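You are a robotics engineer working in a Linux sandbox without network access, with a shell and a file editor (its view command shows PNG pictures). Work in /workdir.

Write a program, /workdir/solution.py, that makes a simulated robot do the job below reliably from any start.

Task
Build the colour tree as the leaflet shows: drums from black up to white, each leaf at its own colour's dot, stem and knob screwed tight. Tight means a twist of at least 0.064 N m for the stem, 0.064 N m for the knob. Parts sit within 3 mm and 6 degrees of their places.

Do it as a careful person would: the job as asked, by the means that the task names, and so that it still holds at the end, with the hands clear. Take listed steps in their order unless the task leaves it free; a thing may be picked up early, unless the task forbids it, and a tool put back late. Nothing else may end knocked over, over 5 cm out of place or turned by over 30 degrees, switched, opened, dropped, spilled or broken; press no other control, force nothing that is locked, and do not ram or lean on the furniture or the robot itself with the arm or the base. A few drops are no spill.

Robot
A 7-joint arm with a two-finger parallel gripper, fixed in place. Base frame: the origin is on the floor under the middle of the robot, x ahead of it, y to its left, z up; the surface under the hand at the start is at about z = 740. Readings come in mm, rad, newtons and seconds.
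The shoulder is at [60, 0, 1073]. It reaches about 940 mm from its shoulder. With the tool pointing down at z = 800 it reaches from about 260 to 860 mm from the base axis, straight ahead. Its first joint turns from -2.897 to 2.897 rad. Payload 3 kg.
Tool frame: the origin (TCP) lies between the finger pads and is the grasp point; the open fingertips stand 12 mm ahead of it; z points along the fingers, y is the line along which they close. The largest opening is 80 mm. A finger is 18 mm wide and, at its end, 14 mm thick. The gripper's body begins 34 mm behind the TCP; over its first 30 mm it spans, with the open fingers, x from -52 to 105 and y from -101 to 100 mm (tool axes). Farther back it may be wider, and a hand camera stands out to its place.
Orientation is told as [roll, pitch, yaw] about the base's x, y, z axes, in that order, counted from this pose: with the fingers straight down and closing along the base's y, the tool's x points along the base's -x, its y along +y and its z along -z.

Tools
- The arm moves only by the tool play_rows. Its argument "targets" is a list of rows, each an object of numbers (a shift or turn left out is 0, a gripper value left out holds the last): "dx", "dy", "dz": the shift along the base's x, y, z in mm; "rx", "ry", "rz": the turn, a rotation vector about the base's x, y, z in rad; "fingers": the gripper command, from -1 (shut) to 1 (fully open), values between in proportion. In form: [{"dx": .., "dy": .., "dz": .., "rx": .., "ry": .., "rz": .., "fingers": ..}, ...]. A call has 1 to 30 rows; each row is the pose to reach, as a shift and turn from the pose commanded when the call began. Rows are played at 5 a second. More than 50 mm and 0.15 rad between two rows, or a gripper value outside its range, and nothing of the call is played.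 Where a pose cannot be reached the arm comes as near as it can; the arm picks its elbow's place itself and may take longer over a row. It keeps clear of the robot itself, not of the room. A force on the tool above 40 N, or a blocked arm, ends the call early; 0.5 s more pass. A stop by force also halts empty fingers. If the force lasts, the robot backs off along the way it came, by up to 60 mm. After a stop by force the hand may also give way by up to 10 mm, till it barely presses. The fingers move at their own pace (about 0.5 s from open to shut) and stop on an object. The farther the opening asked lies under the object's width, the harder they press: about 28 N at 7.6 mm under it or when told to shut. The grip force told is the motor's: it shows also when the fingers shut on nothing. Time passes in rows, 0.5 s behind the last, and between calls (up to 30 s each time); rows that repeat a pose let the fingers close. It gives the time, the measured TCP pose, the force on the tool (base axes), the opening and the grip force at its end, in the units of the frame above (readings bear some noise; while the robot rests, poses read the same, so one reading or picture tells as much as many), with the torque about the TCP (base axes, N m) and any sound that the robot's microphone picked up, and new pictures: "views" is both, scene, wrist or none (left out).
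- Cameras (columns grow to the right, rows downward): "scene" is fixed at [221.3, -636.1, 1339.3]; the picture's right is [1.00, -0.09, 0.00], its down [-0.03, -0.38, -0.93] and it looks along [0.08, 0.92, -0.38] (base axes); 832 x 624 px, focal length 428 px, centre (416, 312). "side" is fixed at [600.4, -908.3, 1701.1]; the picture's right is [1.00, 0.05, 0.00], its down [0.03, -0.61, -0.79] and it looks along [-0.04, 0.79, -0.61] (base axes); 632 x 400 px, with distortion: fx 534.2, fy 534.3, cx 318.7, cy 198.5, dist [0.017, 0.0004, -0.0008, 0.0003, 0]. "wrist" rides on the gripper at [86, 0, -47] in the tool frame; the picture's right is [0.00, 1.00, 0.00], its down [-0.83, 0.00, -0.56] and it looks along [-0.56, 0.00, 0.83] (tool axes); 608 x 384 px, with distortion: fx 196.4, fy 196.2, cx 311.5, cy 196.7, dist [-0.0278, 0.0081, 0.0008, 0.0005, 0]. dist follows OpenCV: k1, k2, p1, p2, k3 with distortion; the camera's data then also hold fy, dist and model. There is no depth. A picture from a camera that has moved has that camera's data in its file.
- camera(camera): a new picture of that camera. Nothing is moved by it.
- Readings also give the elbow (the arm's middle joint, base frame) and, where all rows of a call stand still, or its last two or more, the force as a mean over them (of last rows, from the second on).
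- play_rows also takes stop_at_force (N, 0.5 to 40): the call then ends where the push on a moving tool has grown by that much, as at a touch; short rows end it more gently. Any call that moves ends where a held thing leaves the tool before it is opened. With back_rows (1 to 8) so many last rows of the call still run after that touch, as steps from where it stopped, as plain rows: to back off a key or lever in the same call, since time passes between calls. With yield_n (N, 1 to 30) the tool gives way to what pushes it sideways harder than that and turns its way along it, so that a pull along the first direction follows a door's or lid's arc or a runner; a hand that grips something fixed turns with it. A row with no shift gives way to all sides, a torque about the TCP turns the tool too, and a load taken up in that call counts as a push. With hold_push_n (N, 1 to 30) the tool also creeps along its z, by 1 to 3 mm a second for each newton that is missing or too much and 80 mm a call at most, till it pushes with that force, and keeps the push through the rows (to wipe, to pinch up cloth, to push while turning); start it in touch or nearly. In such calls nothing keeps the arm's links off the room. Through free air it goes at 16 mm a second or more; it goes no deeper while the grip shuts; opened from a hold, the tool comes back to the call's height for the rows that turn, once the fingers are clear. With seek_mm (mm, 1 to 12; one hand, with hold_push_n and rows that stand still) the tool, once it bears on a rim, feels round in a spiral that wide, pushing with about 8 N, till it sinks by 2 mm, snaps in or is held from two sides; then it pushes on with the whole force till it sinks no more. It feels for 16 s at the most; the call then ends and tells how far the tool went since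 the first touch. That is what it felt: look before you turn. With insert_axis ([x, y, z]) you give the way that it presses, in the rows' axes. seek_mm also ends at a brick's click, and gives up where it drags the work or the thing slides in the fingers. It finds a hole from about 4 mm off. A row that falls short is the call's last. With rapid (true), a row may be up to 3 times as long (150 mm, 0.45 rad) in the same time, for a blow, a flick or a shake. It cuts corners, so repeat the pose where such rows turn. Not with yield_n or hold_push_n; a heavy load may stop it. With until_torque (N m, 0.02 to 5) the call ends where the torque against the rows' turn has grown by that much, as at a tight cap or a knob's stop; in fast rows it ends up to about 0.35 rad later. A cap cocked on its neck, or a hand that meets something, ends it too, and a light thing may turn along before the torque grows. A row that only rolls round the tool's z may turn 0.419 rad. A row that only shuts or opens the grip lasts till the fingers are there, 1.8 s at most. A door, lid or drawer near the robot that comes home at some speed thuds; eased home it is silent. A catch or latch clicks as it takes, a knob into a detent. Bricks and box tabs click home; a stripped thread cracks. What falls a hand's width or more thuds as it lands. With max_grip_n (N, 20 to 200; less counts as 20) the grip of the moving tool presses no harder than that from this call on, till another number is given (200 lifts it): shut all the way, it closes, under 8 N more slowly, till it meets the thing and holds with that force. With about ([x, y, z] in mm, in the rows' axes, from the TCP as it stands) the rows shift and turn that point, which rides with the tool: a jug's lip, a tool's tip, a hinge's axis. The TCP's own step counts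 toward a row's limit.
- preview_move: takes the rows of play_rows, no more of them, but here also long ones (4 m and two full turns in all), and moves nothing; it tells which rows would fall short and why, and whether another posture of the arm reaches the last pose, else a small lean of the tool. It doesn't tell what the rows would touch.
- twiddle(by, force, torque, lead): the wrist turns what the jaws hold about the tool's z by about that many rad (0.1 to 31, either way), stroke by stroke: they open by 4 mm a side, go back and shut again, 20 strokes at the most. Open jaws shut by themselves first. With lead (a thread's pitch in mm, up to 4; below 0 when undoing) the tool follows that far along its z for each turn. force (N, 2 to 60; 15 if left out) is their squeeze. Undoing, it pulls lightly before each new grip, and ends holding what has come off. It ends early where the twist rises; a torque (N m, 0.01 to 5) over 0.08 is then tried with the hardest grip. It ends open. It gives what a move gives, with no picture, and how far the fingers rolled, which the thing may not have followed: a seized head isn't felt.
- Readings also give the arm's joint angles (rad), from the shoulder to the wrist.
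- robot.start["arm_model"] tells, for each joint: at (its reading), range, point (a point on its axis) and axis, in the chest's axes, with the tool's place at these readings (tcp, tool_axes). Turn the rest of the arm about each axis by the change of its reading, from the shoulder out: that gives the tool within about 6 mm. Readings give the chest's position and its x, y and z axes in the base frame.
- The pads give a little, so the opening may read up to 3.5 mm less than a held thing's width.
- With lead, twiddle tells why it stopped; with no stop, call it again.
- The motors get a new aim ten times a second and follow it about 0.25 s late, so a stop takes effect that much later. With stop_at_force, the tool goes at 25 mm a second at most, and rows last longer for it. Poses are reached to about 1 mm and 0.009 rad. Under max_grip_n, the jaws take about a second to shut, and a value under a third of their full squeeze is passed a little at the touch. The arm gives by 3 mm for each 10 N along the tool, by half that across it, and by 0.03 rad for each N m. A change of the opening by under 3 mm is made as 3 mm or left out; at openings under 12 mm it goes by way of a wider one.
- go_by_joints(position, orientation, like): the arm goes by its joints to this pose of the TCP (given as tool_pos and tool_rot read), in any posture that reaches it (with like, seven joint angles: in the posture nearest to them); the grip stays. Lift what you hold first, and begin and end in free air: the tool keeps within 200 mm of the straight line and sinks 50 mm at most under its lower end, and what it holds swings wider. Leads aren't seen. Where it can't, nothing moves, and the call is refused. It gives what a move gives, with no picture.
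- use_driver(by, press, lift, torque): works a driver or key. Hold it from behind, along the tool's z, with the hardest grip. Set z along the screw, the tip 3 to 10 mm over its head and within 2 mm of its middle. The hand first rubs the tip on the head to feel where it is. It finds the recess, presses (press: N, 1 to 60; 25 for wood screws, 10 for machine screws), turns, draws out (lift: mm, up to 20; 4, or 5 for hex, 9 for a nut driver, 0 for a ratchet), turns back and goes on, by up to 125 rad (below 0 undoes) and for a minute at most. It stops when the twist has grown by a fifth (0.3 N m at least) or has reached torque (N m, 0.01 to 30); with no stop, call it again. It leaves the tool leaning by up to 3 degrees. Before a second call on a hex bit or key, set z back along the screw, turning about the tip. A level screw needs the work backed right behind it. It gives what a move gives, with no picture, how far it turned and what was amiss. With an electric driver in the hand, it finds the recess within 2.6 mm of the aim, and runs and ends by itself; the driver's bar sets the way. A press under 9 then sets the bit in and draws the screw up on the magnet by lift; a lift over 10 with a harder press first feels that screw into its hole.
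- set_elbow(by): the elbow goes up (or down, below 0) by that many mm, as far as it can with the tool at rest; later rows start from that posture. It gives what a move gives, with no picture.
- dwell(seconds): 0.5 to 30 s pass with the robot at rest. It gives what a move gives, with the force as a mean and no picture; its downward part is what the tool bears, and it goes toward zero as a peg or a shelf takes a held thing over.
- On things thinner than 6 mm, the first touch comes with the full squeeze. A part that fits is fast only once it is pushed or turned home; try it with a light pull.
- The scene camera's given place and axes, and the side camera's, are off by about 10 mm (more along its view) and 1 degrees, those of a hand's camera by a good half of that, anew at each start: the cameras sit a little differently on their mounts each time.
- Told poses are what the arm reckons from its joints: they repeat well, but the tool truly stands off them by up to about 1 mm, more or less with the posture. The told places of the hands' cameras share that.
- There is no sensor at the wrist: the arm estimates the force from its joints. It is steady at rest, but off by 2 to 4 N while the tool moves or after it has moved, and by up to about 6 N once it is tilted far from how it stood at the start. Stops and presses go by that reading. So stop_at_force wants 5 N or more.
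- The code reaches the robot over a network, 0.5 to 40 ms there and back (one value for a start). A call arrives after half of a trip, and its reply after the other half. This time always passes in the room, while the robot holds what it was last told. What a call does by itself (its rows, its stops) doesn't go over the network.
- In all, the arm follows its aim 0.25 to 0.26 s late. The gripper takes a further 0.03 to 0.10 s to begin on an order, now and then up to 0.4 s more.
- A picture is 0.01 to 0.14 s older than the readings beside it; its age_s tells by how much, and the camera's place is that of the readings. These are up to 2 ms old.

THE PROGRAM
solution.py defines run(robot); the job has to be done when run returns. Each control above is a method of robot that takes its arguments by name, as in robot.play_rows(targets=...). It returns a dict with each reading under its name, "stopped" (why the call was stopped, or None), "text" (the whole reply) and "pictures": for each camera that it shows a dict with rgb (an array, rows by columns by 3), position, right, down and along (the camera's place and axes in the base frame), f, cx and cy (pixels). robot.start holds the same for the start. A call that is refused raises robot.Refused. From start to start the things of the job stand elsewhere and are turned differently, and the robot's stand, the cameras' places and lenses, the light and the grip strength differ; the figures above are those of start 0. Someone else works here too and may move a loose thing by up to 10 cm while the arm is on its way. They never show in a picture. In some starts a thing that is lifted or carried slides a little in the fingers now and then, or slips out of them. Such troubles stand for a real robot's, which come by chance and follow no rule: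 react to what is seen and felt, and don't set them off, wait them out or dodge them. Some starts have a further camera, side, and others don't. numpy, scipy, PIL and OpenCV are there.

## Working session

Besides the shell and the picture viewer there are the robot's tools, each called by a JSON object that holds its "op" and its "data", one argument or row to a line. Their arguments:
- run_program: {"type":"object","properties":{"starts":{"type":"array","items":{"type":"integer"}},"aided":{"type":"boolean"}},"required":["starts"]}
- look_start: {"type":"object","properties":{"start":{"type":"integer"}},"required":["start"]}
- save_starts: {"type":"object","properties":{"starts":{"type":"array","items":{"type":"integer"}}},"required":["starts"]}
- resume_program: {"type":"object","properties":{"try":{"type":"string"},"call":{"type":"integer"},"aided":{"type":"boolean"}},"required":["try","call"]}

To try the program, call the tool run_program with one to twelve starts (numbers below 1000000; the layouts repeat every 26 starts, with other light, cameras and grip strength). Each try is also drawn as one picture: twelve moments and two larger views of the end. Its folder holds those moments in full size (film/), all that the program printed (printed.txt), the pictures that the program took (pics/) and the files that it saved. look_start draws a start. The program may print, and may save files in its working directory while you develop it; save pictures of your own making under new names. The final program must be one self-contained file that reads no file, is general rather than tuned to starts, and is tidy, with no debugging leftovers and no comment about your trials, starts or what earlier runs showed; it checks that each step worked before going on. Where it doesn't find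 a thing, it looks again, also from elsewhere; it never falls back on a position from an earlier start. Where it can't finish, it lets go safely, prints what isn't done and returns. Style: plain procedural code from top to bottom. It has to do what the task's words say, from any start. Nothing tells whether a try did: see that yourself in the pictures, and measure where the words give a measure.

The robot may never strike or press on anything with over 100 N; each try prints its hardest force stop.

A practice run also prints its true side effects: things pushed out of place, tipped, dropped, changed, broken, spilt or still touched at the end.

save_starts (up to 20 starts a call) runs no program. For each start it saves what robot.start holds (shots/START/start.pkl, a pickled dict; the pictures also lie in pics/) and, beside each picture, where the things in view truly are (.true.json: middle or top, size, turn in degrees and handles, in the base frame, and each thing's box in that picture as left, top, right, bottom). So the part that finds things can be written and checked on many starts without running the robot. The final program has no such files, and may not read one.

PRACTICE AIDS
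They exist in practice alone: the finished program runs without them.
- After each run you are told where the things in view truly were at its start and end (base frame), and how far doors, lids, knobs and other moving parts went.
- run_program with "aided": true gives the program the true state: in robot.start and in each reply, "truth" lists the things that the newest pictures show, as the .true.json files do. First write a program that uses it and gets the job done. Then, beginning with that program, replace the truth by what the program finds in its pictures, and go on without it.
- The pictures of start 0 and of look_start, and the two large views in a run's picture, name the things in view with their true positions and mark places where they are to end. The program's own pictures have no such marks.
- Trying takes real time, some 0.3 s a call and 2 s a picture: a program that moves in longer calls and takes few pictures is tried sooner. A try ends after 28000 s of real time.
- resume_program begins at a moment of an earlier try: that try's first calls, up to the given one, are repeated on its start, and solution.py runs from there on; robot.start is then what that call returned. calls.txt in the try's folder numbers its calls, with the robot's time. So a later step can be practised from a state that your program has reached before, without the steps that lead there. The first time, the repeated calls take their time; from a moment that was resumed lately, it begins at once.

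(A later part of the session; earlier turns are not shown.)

View /workdir/v/a.png

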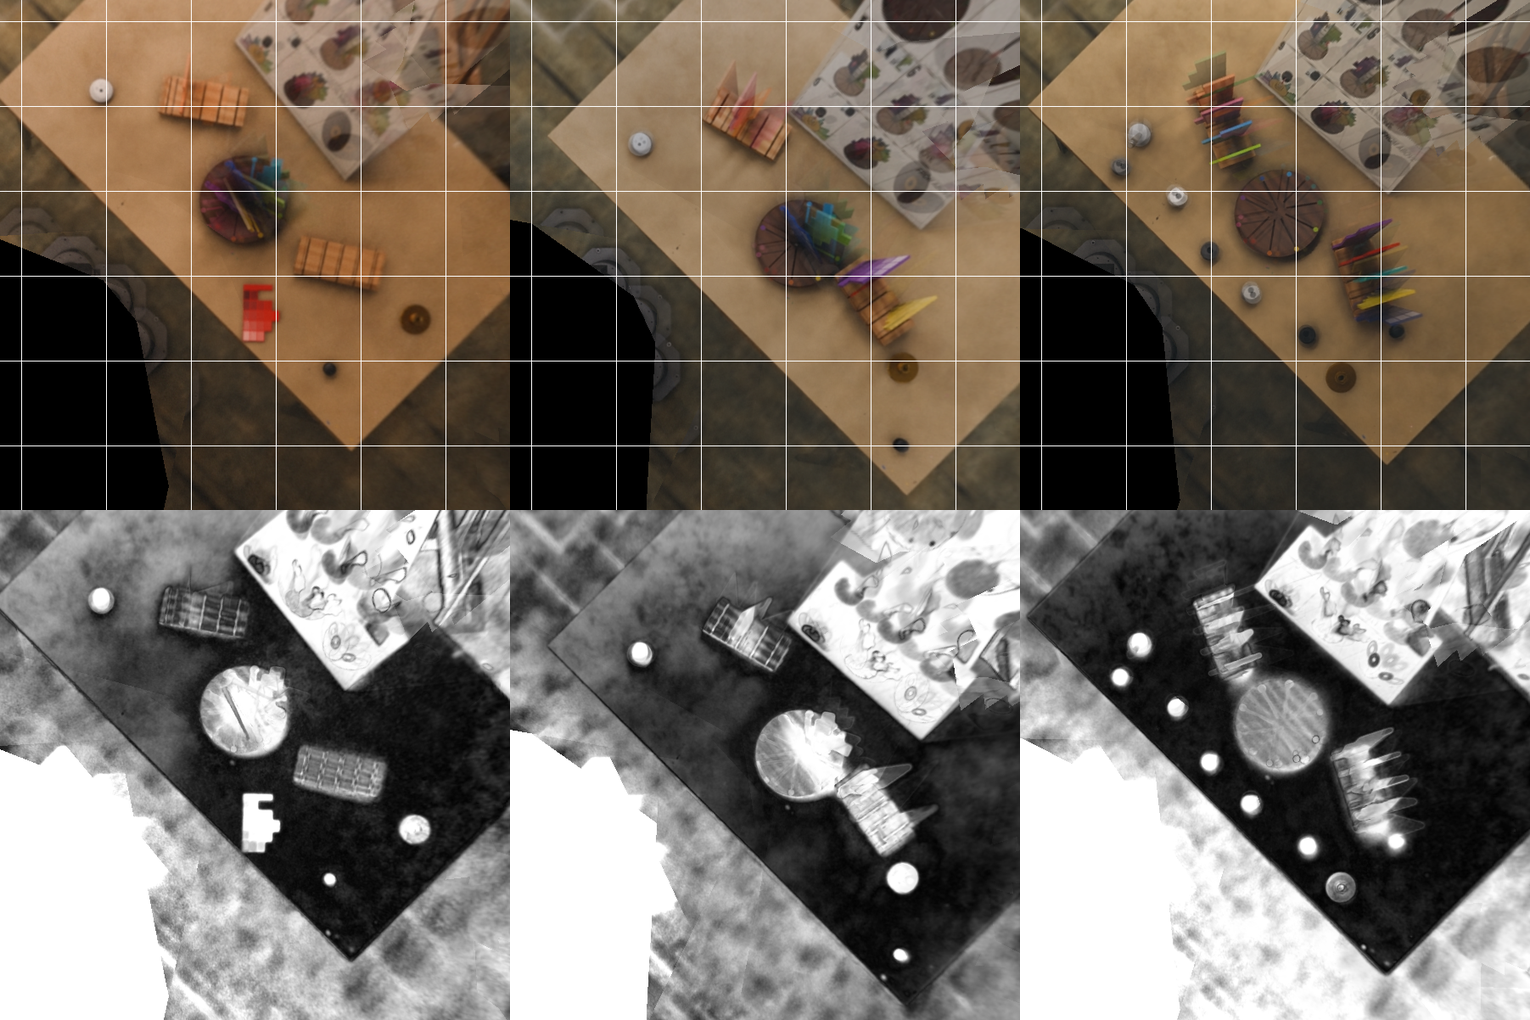

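```bash
cd /workdir && ls && ls src dev && wc -l src/*.py && cat mk.sh && cat src/00_head.py src/10_geo.py src/15_move.py
```

```text
__pycache__
dev
lg.sh
mk.sh
pics
runs
shots
sm.sh
solution.py
src
start0
v
dev:
b5.py
base.py
cal0.py
cal1.py
cal_s0.npy
dbg.py
e1.py
e2.py
e3.py
e4.py
e5.py
ed.py
fk.py
geo.py
h1.py
h2.py
h3.py
h4.py
hv.py
lib.py
m1.py
m2.py
m3.py
mkstate.py
r1.py
r10.py
r11.py
r2.py
r3.py
r4.py
r5.py
r6.py
r7.py
r8.py
r9.py
s1.py
s2.py
s3.py
s4.py
s5.py
s6.py
s7.py
s8.py
s9.py
src_bak1
src_bak2
st.py
st38.py
t1.py
t2.py
t3.py
t4.py
t5.py
t6.py
t7.py
t8.py
vis0.py
x1.py
x2.py
x3.py
x30.py
x4.py
x5.py
x6.py
x7.py
y1.py
y2.py
y3.py
y4.py

src:
00_head.py
10_geo.py
15_move.py
20_base.py
30_survey.py
40_round.py
50_leaves.py
60_room.py
70_rounds.py
80_planting.py
90_main.py
   60 src/00_head.py
  118 src/10_geo.py
  146 src/15_move.py
  106 src/20_base.py
   38 src/30_survey.py
  159 src/40_round.py
  220 src/50_leaves.py
   88 src/60_room.py
  185 src/70_rounds.py
  204 src/80_planting.py
   44 src/90_main.py
 1368 total
#!/bin/bash
# mk.sh [experiment]  : builds solution.py with the debug helpers
cd /workdir; cat src/[0-9]*.py dev/dbg.py $1 > solution.py; python3 -m py_compile solution.py
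"""Builds the colour tree: stem, five drums, ten leaves, crown disc and knob.

Everything is found with the wrist camera, which is first calibrated on the dots of the base.
Lengths are in mm and angles in rad. A hand attitude is (yaw, pitch, roll): at zero pitch and
roll the fingers point down, and the camera looks from behind them along the yaw.
"""
from types import SimpleNamespace

import cv2
import numpy as np
from scipy.ndimage import gaussian_filter1d, map_coordinates
from scipy.optimize import least_squares
from scipy.spatial.transform import Rotation

TABLE = 740.0
BASE_TOP, BASE_RADIUS = TABLE + 24, 104.0
DOT_Z, DOT_RING, DOT_RADIUS = BASE_TOP + 0.4, 98.0, 5.25
DOTS = {  # counter-clockwise round the base, with their usual look
    'green': (25, 81, 37), 'teal': (21, 100, 101), 'light blue': (32, 113, 165),
    'dark blue': (30, 48, 107), 'purple': (85, 48, 109), 'pink': (175, 56, 100),
    'red': (144, 18, 6), 'orange': (162, 67, 6), 'yellow': (154, 123, 11), 'lime': (91, 111, 16)}
DOT_ANGLES = np.arange(10) * np.pi / 5
LEAVES = {  # in the leaflet's order, with the cells of each row from the top down
    'light blue': (3, 5, 4, 3, 2), 'teal': (3, 4, 4, 3, 2), 'green': (3, 4, 5, 3, 2),
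    'dark blue': (3, 3, 4, 5, 4), 'lime': (4, 5, 3, 2, 1), 'purple': (3, 4, 4, 5, 3),
    'yellow': (5, 4, 3, 2, 1), 'pink': (4, 5, 4, 3, 2), 'red': (3, 4, 5, 4, 2),
    'orange': (3, 5, 4, 2, 1)}

CELL, ROW, FOOT_LENGTH, LEAF_HEIGHT, LEAF_HALF = 17.0, 24.0, 68.0, 133.0, 2.0
RACK_FLOOR, RACK_TOP, RACK_PITCH = TABLE + 6, TABLE + 26, 38.0
SLOT_FLOOR, SLOT_START = BASE_TOP - 14, 22.5
DRUMS = ('black drum', 'dark grey drum', 'mid grey drum', 'pale grey drum', 'white drum')
DRUM_HEIGHT = 24.0
STACK_TOP, STEM_SHOULDER, STEM_TIP = BASE_TOP + 120, BASE_TOP + 134, BASE_TOP + 145.8
KINDS = {'stem': 'holder', **dict.fromkeys(DRUMS, 'drum'), 'crown': 'crown', 'knob': 'knob'}
SHAPES = {  # outlines of the round parts as (radius, height); the stem stands in a holder
    'drum': ((19.8, 0), (19.8, 24)), 'knob': ((13.9, 0), (15.1, 13.5), (13.4, 19), (7, 23)),
    'holder': ((25.5, 0), (25.5, 20)), 'crown': ((35.8, 0), (35.8, 3.5))}
CIRCLES = {'drum': ((19.8, 24), (6.2, 24)), 'crown': ((14, 14), (6.3, 14)), 'knob': (), 'holder': ()}  # edges on top
GRIPS = {'holder': (144, 11), 'drum': (15, 38), 'crown': (17, 27), 'knob': (16, 28)}  # height, width
LEAF_GRIP, GRIP_OUT = RACK_FLOOR + 118, 37.0  # height, and distance from the straight edge
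TWIST = 0.1
SWEEP = ((0, 3, 0), (-1.5, 3, 0.05), (-3, 3, 0.1), (-3, 2, 0.15), (-3, 0.5, 0.15), (-3, -0.5, 0.15),
         (-2, -1, 0.15), (-1, -1.2, 0.15), (0, -1.2, 0.15), (1, -1.5, 0.15), (2, -1.7, 0.15), (2, -1.7, 0.15),
         (1, -2, 0.12), (1, -2, 0.09), (1, -2, 0.06), (1, -2, 0.03), (1, -2, 0), (0, -2.5, 0), (0, -2.5, 0))

SHOULDER = np.array([60.0, 0.0, 1073.0])
CAMERA_IN_TOOL = np.array([85.8, 0.0, -46.8])
CAMERA_AXIS = np.array([-0.562, 0.0, 0.827])
UP = np.array([0.0, 0.0, 1.0])
CLEAR, HIGH = TABLE + 215, TABLE + 335  # heights that clear the tree, and also the leaflet
SPARE = 20.0

job = SimpleNamespace()


class Stuck(Exception):
    """A step can't be finished."""


# ---------------------------------------------------------------- geometry and pictures

def wrap(angle):
    return (angle + np.pi) % (2 * np.pi) - np.pi


def heading(angle):
    """Level unit vector(s) at that angle."""
    return np.stack([np.cos(angle), np.sin(angle), np.zeros_like(angle)], -1)


def at_height(p, z):
    return np.array([p[0], p[1], z], float)


def azimuth(p):
    return np.arctan2(p[1] - SHOULDER[1], p[0] - SHOULDER[0])


def apart(p, q):
    return np.hypot(p[0] - q[0], p[1] - q[1])


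def turned(rotvec):
    return Rotation.from_rotvec(rotvec).as_matrix()


def turn_between(axes, other):
    return Rotation.from_matrix(other @ axes.T).as_rotvec()


def tool_axes(attitude):
    return Rotation.from_euler('xyz', attitude[::-1]).as_matrix() @ np.diag([-1.0, 1.0, -1.0])


def attitude_of(axes):
    return Rotation.from_matrix(axes @ np.diag([-1.0, 1.0, -1.0])).as_euler('xyz')[::-1]


def view_of(reply):
    """The wrist picture of a reply, with the camera's data and the tool's pose."""
    c = reply['pictures']['wrist']
    tcp, tool = np.array(reply['tool_pos'], float), tool_axes(np.array(reply['tool_rot'])[::-1])
    return SimpleNamespace(
        rgb=np.asarray(c['rgb'], np.float32), place=tcp + tool @ CAMERA_IN_TOOL,
        axes=np.array([c['right'], c['down'], c['along']], float),
        focal=np.array([c['f'], c.get('fy', c['f'])]), centre=np.array([c['cx'], c['cy']]),
        dist=np.array(c.get('dist', np.zeros(5)), float), tcp=tcp, tool=tool, opening=reply['opening'])


def camera_pose(view, mount=None):
    """The camera's place and axes, corrected for how it truly sits on its mount."""
    mount = job.mount if mount is None else mount
    return view.place + mount[:3] @ view.axes + mount[6] * UP, turned(mount[3:6]).T @ view.axes


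def project(view, points, mount=None):
    """Pixels of points; what lies behind or far beside the camera lands outside the picture."""
    place, axes = camera_pose(view, mount)
    q = (np.asarray(points, float) - place) @ axes.T
    depth = np.maximum(q[..., 2], 1e-3)
    x, y = np.clip(q[..., 0] / depth, -3, 3), np.clip(q[..., 1] / depth, -3, 3)
    k1, k2, p1, p2, k3 = view.dist
    r = x * x + y * y
    g = 1 + r * (k1 + r * (k2 + r * k3))
    return view.centre + view.focal * np.stack([x * g + 2 * p1 * x * y + p2 * (r + 2 * x * x),
                                                y * g + p1 * (r + 2 * y * y) + 2 * p2 * x * y], -1)


def in_sight(view, points):
    """Which points lie in the picture and are not behind the robot's own hand."""
    uv = project(view, points)
    rows, columns = view.rgb.shape[:2]
    framed = (uv[..., 0] > 2) & (uv[..., 0] < columns - 3) & (uv[..., 1] > 2) & (uv[..., 1] < rows - 45)
    eye = (camera_pose(view)[0] - view.tcp) @ view.tool
    ray = (np.asarray(points, float) - view.tcp) @ view.tool - eye
    for x in (-12.0, 0.0, 12.0):
        t = (x - eye[0]) / np.minimum(ray[..., 0], -1e-6)
        side = np.abs(eye[1] + t * ray[..., 1]) - view.opening / 2
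        z = eye[2] + t * ray[..., 2]
        framed &= ~((t < 1) & (z < 15) & (side > -3) & (side < 19 + np.clip(8 - z, 0, 40)))
    return framed


def sample(image, uv):
    """Picture values at an array of pixels."""
    flat = np.asarray(uv, np.float32).reshape(-1, 2)
    padded = np.concatenate([flat, np.zeros((-len(flat) % 512, 2), np.float32)]).reshape(-1, 512, 2)
    values = cv2.remap(image, padded[..., 0], padded[..., 1], cv2.INTER_LINEAR, borderMode=cv2.BORDER_REPLICATE)
    return values.reshape(-1, *image.shape[2:])[:len(flat)].reshape(np.shape(uv)[:-1] + image.shape[2:])


def colours_at(view, points):
    return sample(view.rgb, project(view, points))


def level_grid(middle, half, step):
    """A square of points on the level plane through middle; columns run along x, rows along y."""
    ticks = np.arange(-half, half + step / 2, step)
    x, y = np.meshgrid(ticks, ticks)
    return np.asarray(middle, float) + np.stack([x, y, np.zeros_like(x)], -1)


def blurred(image, sigma):
    return cv2.GaussianBlur(np.asarray(image, np.float32), (0, 0), sigma)


def shifted(image, dx, dy):
    """The image as read dx columns and dy rows further on."""
    return cv2.warpAffine(image, np.array([[1.0, 0, -dx], [0, 1.0, -dy]]), image.shape[1::-1])


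def tint(rgb):
    """Colour without its brightness."""
    rgb = np.asarray(rgb, np.float32) + 6
    return rgb / np.linalg.norm(rgb, axis=-1, keepdims=True)


# ---------------------------------------------------------------- moving

def note(reply, aim=None):
    """Keeps the newest readings, and the pose last commanded: aim, or else the one read."""
    job.reply, job.opening = reply, reply['opening']
    job.tcp = np.array(reply['tool_pos'], float)
    job.tool = tool_axes(np.array(reply['tool_rot'])[::-1])
    job.attitude = attitude_of(job.tool)
    around = azimuth(job.tcp) - reply['joint angles'][6]
    job.attitude[0] = around + wrap(job.attitude[0] - around)
    job.aim = aim or (job.tcp, job.tool)
    return reply['stopped']


def within_wrist_range(attitude, p):
    """The same attitude, its yaw counted so that the wrist can take it at p."""
    middle = azimuth(p) + np.pi / 4
    return np.array([middle + wrap(attitude[0] - middle), attitude[1], attitude[2]])


def spare_reach(p, attitude):
    """How many mm the arm has left before it is stretched out, at that pose."""
    along = tool_axes(np.asarray(attitude, float))[:, 2]
    to_wrist = np.asarray(p) - 207 * along - SHOULDER
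    lengthwise = to_wrist @ along
    crosswise = np.linalg.norm(to_wrist - lengthwise * along)
    return 717 - np.hypot(lengthwise, crosswise - 88)


def drawn_in(p, attitude):
    """The place p, drawn toward the robot as far as the arm's reach asks."""
    while spare_reach(p, attitude) < 12 and apart(p, SHOULDER) > 300:
        p = p - 2 * heading(azimuth(p))
    return p


def finger_command(opening):
    return float(np.clip(opening / 40 - 1, -1, 1))


def play(poses, opening=None, picture=False, **options):
    """Plays a list of (position, tool axes); tells why it was stopped, if it was."""
    for first in range(0, len(poses), 30):
        part, rows = poses[first:first + 30], []
        for p, axes in part:
            values = np.r_[p - job.aim[0], turn_between(job.aim[1], axes)]
            rows.append(dict(zip(('dx', 'dy', 'dz', 'rx', 'ry', 'rz'), map(float, values))))
            if opening is not None:
                rows[-1]['fingers'] = finger_command(opening)
        if picture and first + 30 >= len(poses):
            options['views'] = 'wrist'
        stopped = note(job.robot.play_rows(targets=rows, **options))
        trace('play', job.tcp, job.attitude, 'err', job.tcp - p, 'F', job.reply['ft_force'], job.opening, (stopped or '')[:60], 't', job.reply['time_s'], 'q3', job.reply['joint angles'][2])
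        error, twist = job.tcp - p, turn_between(axes, job.tool)
        if stopped or np.linalg.norm(error) > 5 or np.linalg.norm(twist) > 0.04:
            return stopped or 'short'
        trust = 0.0 if 'stop_at_force' in options else 0.4
        job.aim = (p + trust * error, turned(trust * twist) @ axes)
    return None


def path(p, attitude, step, swing):
    """Poses in even steps from the tool's pose to another; shorter ones with the arm stretched."""
    shift, turn = np.asarray(p, float) - job.tcp, np.asarray(attitude, float) - job.attitude
    count = max(1, np.ceil(np.linalg.norm(shift) / step), np.ceil(np.linalg.norm(turn) / swing))
    poses, t = [], 0.0
    while t < 1 - 1e-6:
        spare = spare_reach(job.tcp + shift * t, job.attitude + turn * t)
        t = min(1.0, t + np.clip(spare / 60, min(1.0, 8 / step), 1) / count)
        poses.append((job.tcp + shift * t, tool_axes(job.attitude + turn * t)))
    return poses


def move(p, attitude=None, step=45.0, swing=0.13, rest=0, **options):
    """Goes straight to a pose and rests there for so many rows; tells why it was stopped, if it was."""
    attitude = job.attitude if attitude is None else np.asarray(attitude, float)
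    for _ in range(4):
        poses = path(p, attitude, step, swing)
        stopped = play(poses + poses[-1:] * rest, **options)
        if stopped != 'short':
            break
        trace('short', [l for l in job.reply['text'].split('\n') if 'reach' in l or 'joint a' in l])
        step, swing = step / 2, swing / 2
    return stopped


def go(pose, **options):
    return move(pose[0], within_wrist_range(attitude_of(pose[1]), pose[0]), **options)


def raise_elbow():
    """Brings an elbow that has wandered sideways back over the hand, which stays where it is."""
    joints = job.reply['joint angles']
    if abs(joints[2]) > 0.3 and -3.6 < azimuth(job.tcp) - job.attitude[0] < 2.03:
        if abs(joints[1] * joints[2]) > 0.2:
            move(job.tcp + 50 * abs(joints[1] * joints[2]) * UP)
        toward = azimuth(job.tcp)
        like = [toward, joints[1], 0.0, joints[3], 0.0, joints[5], toward - job.attitude[0]]
        try:
            note(job.robot.go_by_joints(position=job.tcp.tolist(), orientation=job.reply['tool_rot'], like=like))
        except job.robot.Refused:
            note(job.robot.set_elbow(by=100))
        trace('elbow', np.array(joints), np.array(job.reply['joint angles']), job.tcp, job.attitude, job.reply['time_s'])


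def travel(p, attitude, clear=HIGH, **options):
    """Goes to a pose by way of the height clear, where nothing stands in the way."""
    attitude = within_wrist_range(attitude, p)
    stopped = job.tcp[2] < clear - 5 and move(drawn_in(at_height(job.tcp, clear), job.attitude))
    stopped = stopped or move(drawn_in(at_height(p, max(p[2], clear)), attitude), attitude)
    raise_elbow()
    return stopped or move(p, attitude, rest=2, **options)


def set_fingers(opening):
    note(job.robot.play_rows(targets=[{'fingers': finger_command(opening)}] * 2), job.aim)
    return job.opening


def snapshot():
    """A picture from where the hand is now."""
    if 'wrist' not in (job.reply.get('pictures') or {}):
        note(job.robot.play_rows(targets=[{}], views='wrist'), job.aim)
    view = view_of(job.reply)
    keep(view)
    return view


def look_from(p, attitude, **options):
    travel(p, attitude, picture=True, **options)
    return snapshot()


def look_at(target, distance, attitude, **options):
    """A picture from that distance, with the target a little before the picture's middle."""
    axes = tool_axes(np.asarray(attitude, float))
    aim = turned([0, 0.2, 0]) @ CAMERA_AXIS
    return look_from(target - axes @ (CAMERA_IN_TOOL + aim * distance), attitude, **options)


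def look_round(angle, radius, pitch=0.2):
    """A picture from high up, looking outward from the robot at that azimuth."""
    p = at_height(SHOULDER + radius * heading(angle), HIGH)
    return look_from(p, (angle, pitch, 0), opening=80)
```

```bash
cd /workdir && cat src/20_base.py src/30_survey.py src/40_round.py
```

```text
# ---------------------------------------------------------------- the base and the camera's mount

def dot_places(base):
    """Middles of the ten dots of a base at (x, y, angle of the first dot)."""
    return at_height(base, DOT_Z) + DOT_RING * heading(base[2] + DOT_ANGLES)


def search_base(view, middle, half, last=None):
    """The best match for a ring of ten dots with a dark slot leading to each: (score, base).

    The dots' colours tell how it is turned; in doubt, it has turned little from the angle last.
    """
    step = 2.0
    grid = level_grid(at_height(middle, DOT_Z), half, step)
    seen = cv2.erode(in_sight(view, grid).astype(np.uint8), np.ones((5, 5)))
    image = np.log(colours_at(view, grid) + 12)
    dots = np.minimum(np.linalg.norm(blurred(image, 1.2) - blurred(image, 3.5), axis=2), 0.25) * seen
    grey = image.mean(2)
    slots = np.clip(blurred(grey, 3) - blurred(grey, 0.7), -0.15, 0.15) * seen
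    slots = blurred(slots, 0.7)
    best = (-np.inf, None)
    for angle in np.arange(18) * np.pi / 90:
        score = np.zeros_like(dots)
        for way in angle + DOT_ANGLES:
            on, off = heading(way)[:2] / step, heading(way + np.pi / 10)[:2] / step
            score += shifted(dots, *on * DOT_RING) - shifted(dots, *off * 85)
            for radius in (45, 62, 79):
                score += 0.5 * (shifted(slots, *on * radius) - shifted(slots, *off * radius))
        peak = np.unravel_index(score.argmax(), score.shape)
        if score[peak] > best[0]:
            best = (score[peak], np.array([*grid[peak][:2], angle]))
    score, base = best
    found, usual = tint(colours_at(view, dot_places(base))), tint(list(DOTS.values()))
    match = np.array([np.maximum(np.sum(np.roll(found, -k, 0) * usual, 1), 0.9).sum() for k in range(10)])
    if last is not None:
        match += 0.12 * (np.abs(wrap(base[2] + DOT_ANGLES - last)) < np.pi / 10)
    base[2] += DOT_ANGLES[np.argmax(match)]
    return score * (max(match) > 9.45), base


def locate_dot(view, guess):
    """The middle of the dot near guess, or None if no whole dot is seen there."""
    step = 0.4
    offsets = level_grid(np.zeros(3), 9.2, step)
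    radius = np.linalg.norm(offsets, axis=2)
    middle = np.array(guess, float)
    for turn in range(6):
        if not in_sight(view, middle + offsets[::23, ::23] * 0.7).all():
            return None
        image = colours_at(view, middle + offsets)
        inner = np.median(image[radius < 3], 0)
        outer = np.median(image[(radius > 6.5) & (radius < 8)], 0)
        contrast = np.linalg.norm(inner - outer) + 1e-3
        weight = np.clip((0.65 - np.linalg.norm(image - inner, axis=2) / contrast) / 0.3, 0, 1)
        weight = weight * (radius < (9 if turn < 2 else 6.8)) + 1e-9
        middle = middle + np.tensordot(weight, offsets) / weight.sum()
    size = np.sqrt(weight.sum() / np.pi) * step
    return middle if contrast > 18 and abs(size - DOT_RADIUS) < 0.8 else None


def dots_in(view, base):
    """Numbers and places of the dots that a view shows near where they are expected."""
    found = [(k, locate_dot(view, p)) for k, p in enumerate(dot_places(base))]
    found = [(k, p) for k, p in found if p is not None]
    return np.array([k for k, _ in found], int), np.array([p for _, p in found]).reshape(-1, 3)


def calibrate(views, base):
    """Finds how the camera sits on its mount, and the base, from the dots in several views."""
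    sightings = []
    for view in views:
        score, rough = search_base(view, base, 135)
        if score > 1.2:
            numbers, places = dots_in(view, rough)
            sightings.append((view, numbers, project(view, places)))
    if sum(len(numbers) >= 5 for _, numbers, _ in sightings) < 4:
        return None

    def misfit(x):
        errors = [(project(view, dot_places(x[:3])[numbers], x[3:]) - uv).ravel() for view, numbers, uv in sightings]
        return np.concatenate(errors + [x[3:] * [0.02, 0.02, 0.02, 10, 10, 10, 0.4]])

    fit = least_squares(misfit, np.r_[base, np.zeros(7)], loss='soft_l1', f_scale=0.3, x_scale='jac')
    spread = np.median(np.abs(fit.fun))
    trace('calibration', fit.x, spread, [len(n) for _, n, _ in sightings])
    if spread > 0.4:
        return None
    job.mount = fit.x[3:]
    return fit.x[:3]


def update_base(view):
    """Corrects the base's pose from the dots in a view; tells whether enough of them agreed."""
    numbers, places = dots_in(view, job.base)
    if len(numbers) < 3:
        return False
    fit = least_squares(lambda base: (dot_places(base)[numbers] - places)[:, :2].ravel(), job.base,
                        loss='cauchy', f_scale=0.25, x_scale=[1, 1, 0.01])
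    agreeing = np.linalg.norm(fit.fun.reshape(-1, 2), axis=1) < 0.9
    trace('base', fit.x, fit.x - job.base, len(numbers), agreeing.sum(), np.abs(fit.fun).mean())
    if agreeing.sum() < 3:
        return False
    job.base = fit.x
    return True


# ---------------------------------------------------------------- getting to know the table

def learn_colours(views):
    """Takes the table's colour from round the base, and each leaf's hue from its dot."""
    ring = at_height(job.base, TABLE) + 135 * heading(np.arange(90) * np.pi / 45)
    job.table_colour = np.median(np.concatenate([colours_at(v, ring)[in_sight(v, ring)] for v in views]), 0)
    dots = np.median([colours_at(view, dot_places(job.base)) for view in views], 0)
    job.hues = dict(zip(DOTS, hue_and_saturation(dots)[0]))


def find_base():
    """Looks round till the base is seen, then calibrates the camera on it."""
    here = azimuth(job.tcp)
    for angle in (0.45, here, -0.2, 1.1, -0.85, 1.7, -1.5):
        view = look_round(angle, 500)
        score, base = search_base(view, SHOULDER + 560 * heading(angle), 480)
        if score < 2:
            continue
        middle, toward = at_height(base, DOT_Z), azimuth(base)
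        views = [look_at(middle, distance, (toward + yaw, pitch, 0), clear=TABLE + 220)
                 for distance, yaw, pitch in ((290, -1.5, 0.35), (280, -0.5, -0.05), (270, 0.4, 0.3),
                                              (380, 1.3, 0.15), (260, 2.6, 0.45))]
        base = calibrate(views + [view], base)
        if base is not None:
            job.base = base
            learn_colours(views)
            return views + [view]
    raise Stuck('the base was not found')


def survey():
    """Pictures of the whole table from an inner and an outer arc."""
    toward = azimuth(job.base)
    stations = ((0, 440), (0.5, 440), (0.95, 520), (0.62, 690), (0.3, 690), (-0.3, 690), (-0.62, 690),
                (-0.9, 560), (-0.5, 440))
    return [look_round(toward + turn, radius, 0.12) for turn, radius in stations]


# ---------------------------------------------------------------- round parts

def outline(view, foot, rings, ways):
    """Points of the outline of an upright round part, for level directions ways."""
    eye = camera_pose(view)[0]
    radius, height = np.array(rings, float).T
    scale = 1 / np.maximum(eye[2] - foot[2] - height, 1)
    ring = ((((foot - eye) @ ways.T)[:, None] + radius) * scale).argmax(1)
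    return foot + ways * radius[ring, None] + UP * height[ring, None]


def edge_strength(view, points, ways, ticks):
    """How sharply the colour changes at each tick along a line through each point, from 0 to 1."""
    lines = colours_at(view, points[:, None] + ticks[:, None] * ways[:, None])
    pixel = np.linalg.norm(points.mean(0) - view.place) / view.focal[0] / (ticks[1] - ticks[0])
    slope = np.linalg.norm(gaussian_filter1d(lines, 0.5 * pixel, axis=1, order=1), axis=2) * pixel
    return slope / (slope + 0.3 * job.table_colour.mean())


def best_shift(strength, ticks, ways, reach):
    """The level shift that lays an outline on the strongest edges, and their mean strength."""
    shift, rows = np.zeros(3), np.arange(len(ways))
    for half, step in ((reach, 0.8), (0.8, 0.1)):
        shifts = level_grid(shift, half, step).reshape(-1, 3)
        columns = (shifts @ ways.T - ticks[0]) / (ticks[1] - ticks[0])
        score = map_coordinates(strength, [np.broadcast_to(rows, columns.shape), columns], order=1).mean(1)
        shift = shifts[score.argmax()]
    return shift, score.max()


def fit_round(views, foot, kind, reach):
    """Where a round part of that kind stands near foot, and how well its outline stands out."""
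    ring = heading(np.arange(40) * np.pi / 20)
    ticks = np.arange(-1.5 * reach - 6, 1.5 * reach + 6, 0.25)
    circles = [foot + radius * ring + height * UP for radius, height in CIRCLES[kind] if radius > reach]
    strength, ways, rim = [], [], []
    for view in views:
        for k, points in enumerate([outline(view, foot, SHAPES[kind], ring)] + circles):
            seen = in_sight(view, points)
            if seen.sum() >= 16:
                strength.append(edge_strength(view, points[seen], ring[seen], ticks))
                ways.append(ring[seen])
                rim += [k == 0] * seen.sum()
    if not any(rim):
        return foot, 0.0
    strength, ways = np.concatenate(strength), np.concatenate(ways)
    shift = best_shift(strength, ticks, ways, reach)[0]
    rows, columns = np.arange(len(ways)), (ways @ shift - ticks[0]) / 0.25
    on, outside = (map_coordinates(strength, [rows, columns + out], order=1) for out in (0, 20))
    return foot + shift, max((on - outside)[rim].mean(), (on - outside).mean())


def unlike_table(view):
    """For each pixel, from 0 to 1, how little it looks like the bare table."""
    ratio = np.log((blurred(view.rgb, 0.7) + 4) / (job.table_colour + 4))
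    light = ratio.mean(2)
    hue = np.linalg.norm(ratio - light[..., None], axis=2)
    return np.clip(np.maximum(hue / 0.3, (-light - 0.5) / 0.6), 0, 1).astype(np.float32)


def covered(views, grid):
    """How surely something lies on the table at each point, going by the steepest views of it."""
    total, weights = 1e-6, 1e-6
    for view in views:
        ray = view.place - grid
        steepness = (ray[..., 2] / np.linalg.norm(ray, axis=-1)) ** 8 * in_sight(view, grid)
        unlike = sample(unlike_table(view), project(view, grid))
        weight = steepness * (1.15 - unlike)
        total, weights = total + weight * unlike, weights + weight
    return (total / weights).astype(np.float32)


def blobs(views, middle, half):
    """Places where something small stands on the table."""
    grid = level_grid(at_height(middle, TABLE + 14), half, 2.0)
    taken = covered(views, grid)
    stands_out = np.zeros_like(taken)
    for radius in (11, 17, 30):
        around = [shifted(1 - taken, *way[:2] * (radius + 14) / 2) for way in heading(np.arange(16) * np.pi / 8)]
        clear = np.sort(around, 0)[3:9].mean(0)
        stands_out = np.maximum(stands_out, blurred(taken, radius / 4) + clear - 1)
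    stands_out = blurred(stands_out, 2)
    peaks = (stands_out == cv2.dilate(stands_out, np.ones((15, 15)))) & (stands_out > 0.2)
    order = np.argsort(-stands_out[peaks])[:24]
    return [(at_height(p, TABLE), strength) for p, strength in zip(grid[peaks][order], stands_out[peaks][order])]


def shade(views, foot, inner, outer, height):
    """The colour of a level ring of a part, as a share of the table's colour beside it."""
    ways = heading(np.arange(24) * np.pi / 12)
    ring = np.concatenate([foot + UP * height + ways * radius for radius in (inner, outer)])
    beside = np.concatenate([foot + ways * radius for radius in (52, 66)])
    shares = []
    for view in views:
        steep = (view.place[2] - foot[2]) > 0.9 * apart(view.place, foot)
        if steep and in_sight(view, ring).all():
            around = colours_at(view, beside)
            bare = np.argsort(np.linalg.norm(tint(around) - tint(job.table_colour), axis=1))[:24]
            shares.append(np.median(colours_at(view, ring), 0) / (np.percentile(around[bare], 65, axis=0) + 1))
    return np.median(shares, 0) if shares else np.zeros(3)


def colour_fits(kind, share):
    """Whether that shade suits the kind: the crown is of brass, the others are grey or black."""
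    blueness = share[2] / (share[0] + 1e-3)
    return {'crown': 0 < blueness < 1.05, 'knob': blueness > 1.2 and share[1] < 0.6,
            'drum': blueness > 1.25, 'holder': blueness > 1.25 and share[1] > 0.6}[kind]


def find_round_parts(views, names):
    """Where the named round parts stand. Drums are told apart by their order from dark to light."""
    candidates = []
    for spot, strength in blobs(views, job.base, 700):
        near = [view for view in views if apart(view.place, spot) < 480]
        for kind, rings in SHAPES.items():
            foot, score = fit_round(near, fit_round(near, spot, kind, 10.0)[0], kind, 2.0)
            radius, height = max(rings)
            share = shade(near, foot, 0.55 * radius, 0.8 * radius, height)
            if score > 0.1 and colour_fits(kind, share) and apart(foot, job.base) > BASE_RADIUS + radius - 3:
                candidates.append((score * (0.5 + strength), kind, foot, share[1]))
    found, taken = {kind: [] for kind in SHAPES}, []
    for score, kind, foot, light in sorted(candidates, key=lambda candidate: -candidate[0]):
        if score > 0.15 and all(apart(foot, other) > 28 for other in taken):
            trace('candidate', kind, score, foot, light)
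            found[kind].append((light, foot))
            taken.append(foot)
    parts = {}
    for kind in SHAPES:
        wanted = [name for name in names if KINDS[name] == kind]
        if len(found[kind]) >= len(wanted):
            by_light = sorted(found[kind][:len(wanted)], key=lambda part: part[0])
            parts.update({name: foot for name, (_, foot) in zip(wanted, by_light)})
    return parts


def large_things(views):
    """Points round the foot of whatever is large and not bare table, such as the leaflet."""
    grid = level_grid(at_height(job.base, TABLE), 500, 4.0)
    solid = (blurred(covered(views, grid), 2) > 0.7).astype(np.uint8)
    solid = cv2.morphologyEx(solid, cv2.MORPH_CLOSE, np.ones((5, 5)))
    solid = cv2.morphologyEx(solid, cv2.MORPH_OPEN, cv2.getStructuringElement(cv2.MORPH_ELLIPSE, (7, 7)))
    _, labels, sizes, _ = cv2.connectedComponentsWithStats(solid)
    solid *= sizes[labels, cv2.CC_STAT_AREA] > 2000
    return grid[solid > cv2.erode(solid, np.ones((3, 3)))][::2]


def fit_stem_end(view, end):
    """Where the lower end of the held stem is, near end, from the half of its outline that shows."""
    back = np.arctan2(view.tool[1, 0], view.tool[0, 0])
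    rim, sides = np.radians(np.arange(-90, 91, 15)), np.radians([-90, 90] * 4)
    ways = heading(back + np.r_[rim, sides, rim[4:9]])
    rings = [(5.5, 12)] * len(rim) + [(5.5, 17 + 5 * (k // 2)) for k in range(8)] + [(3, 0)] * 5
    radius, height = np.array(rings).T
    ticks = np.arange(-22, 22, 0.25)
    strength = edge_strength(view, end + ways * radius[:, None] + UP * height[:, None], ways, ticks)
    shift, score = best_shift(strength, ticks, ways, 10.0)
    return end + shift, score
```

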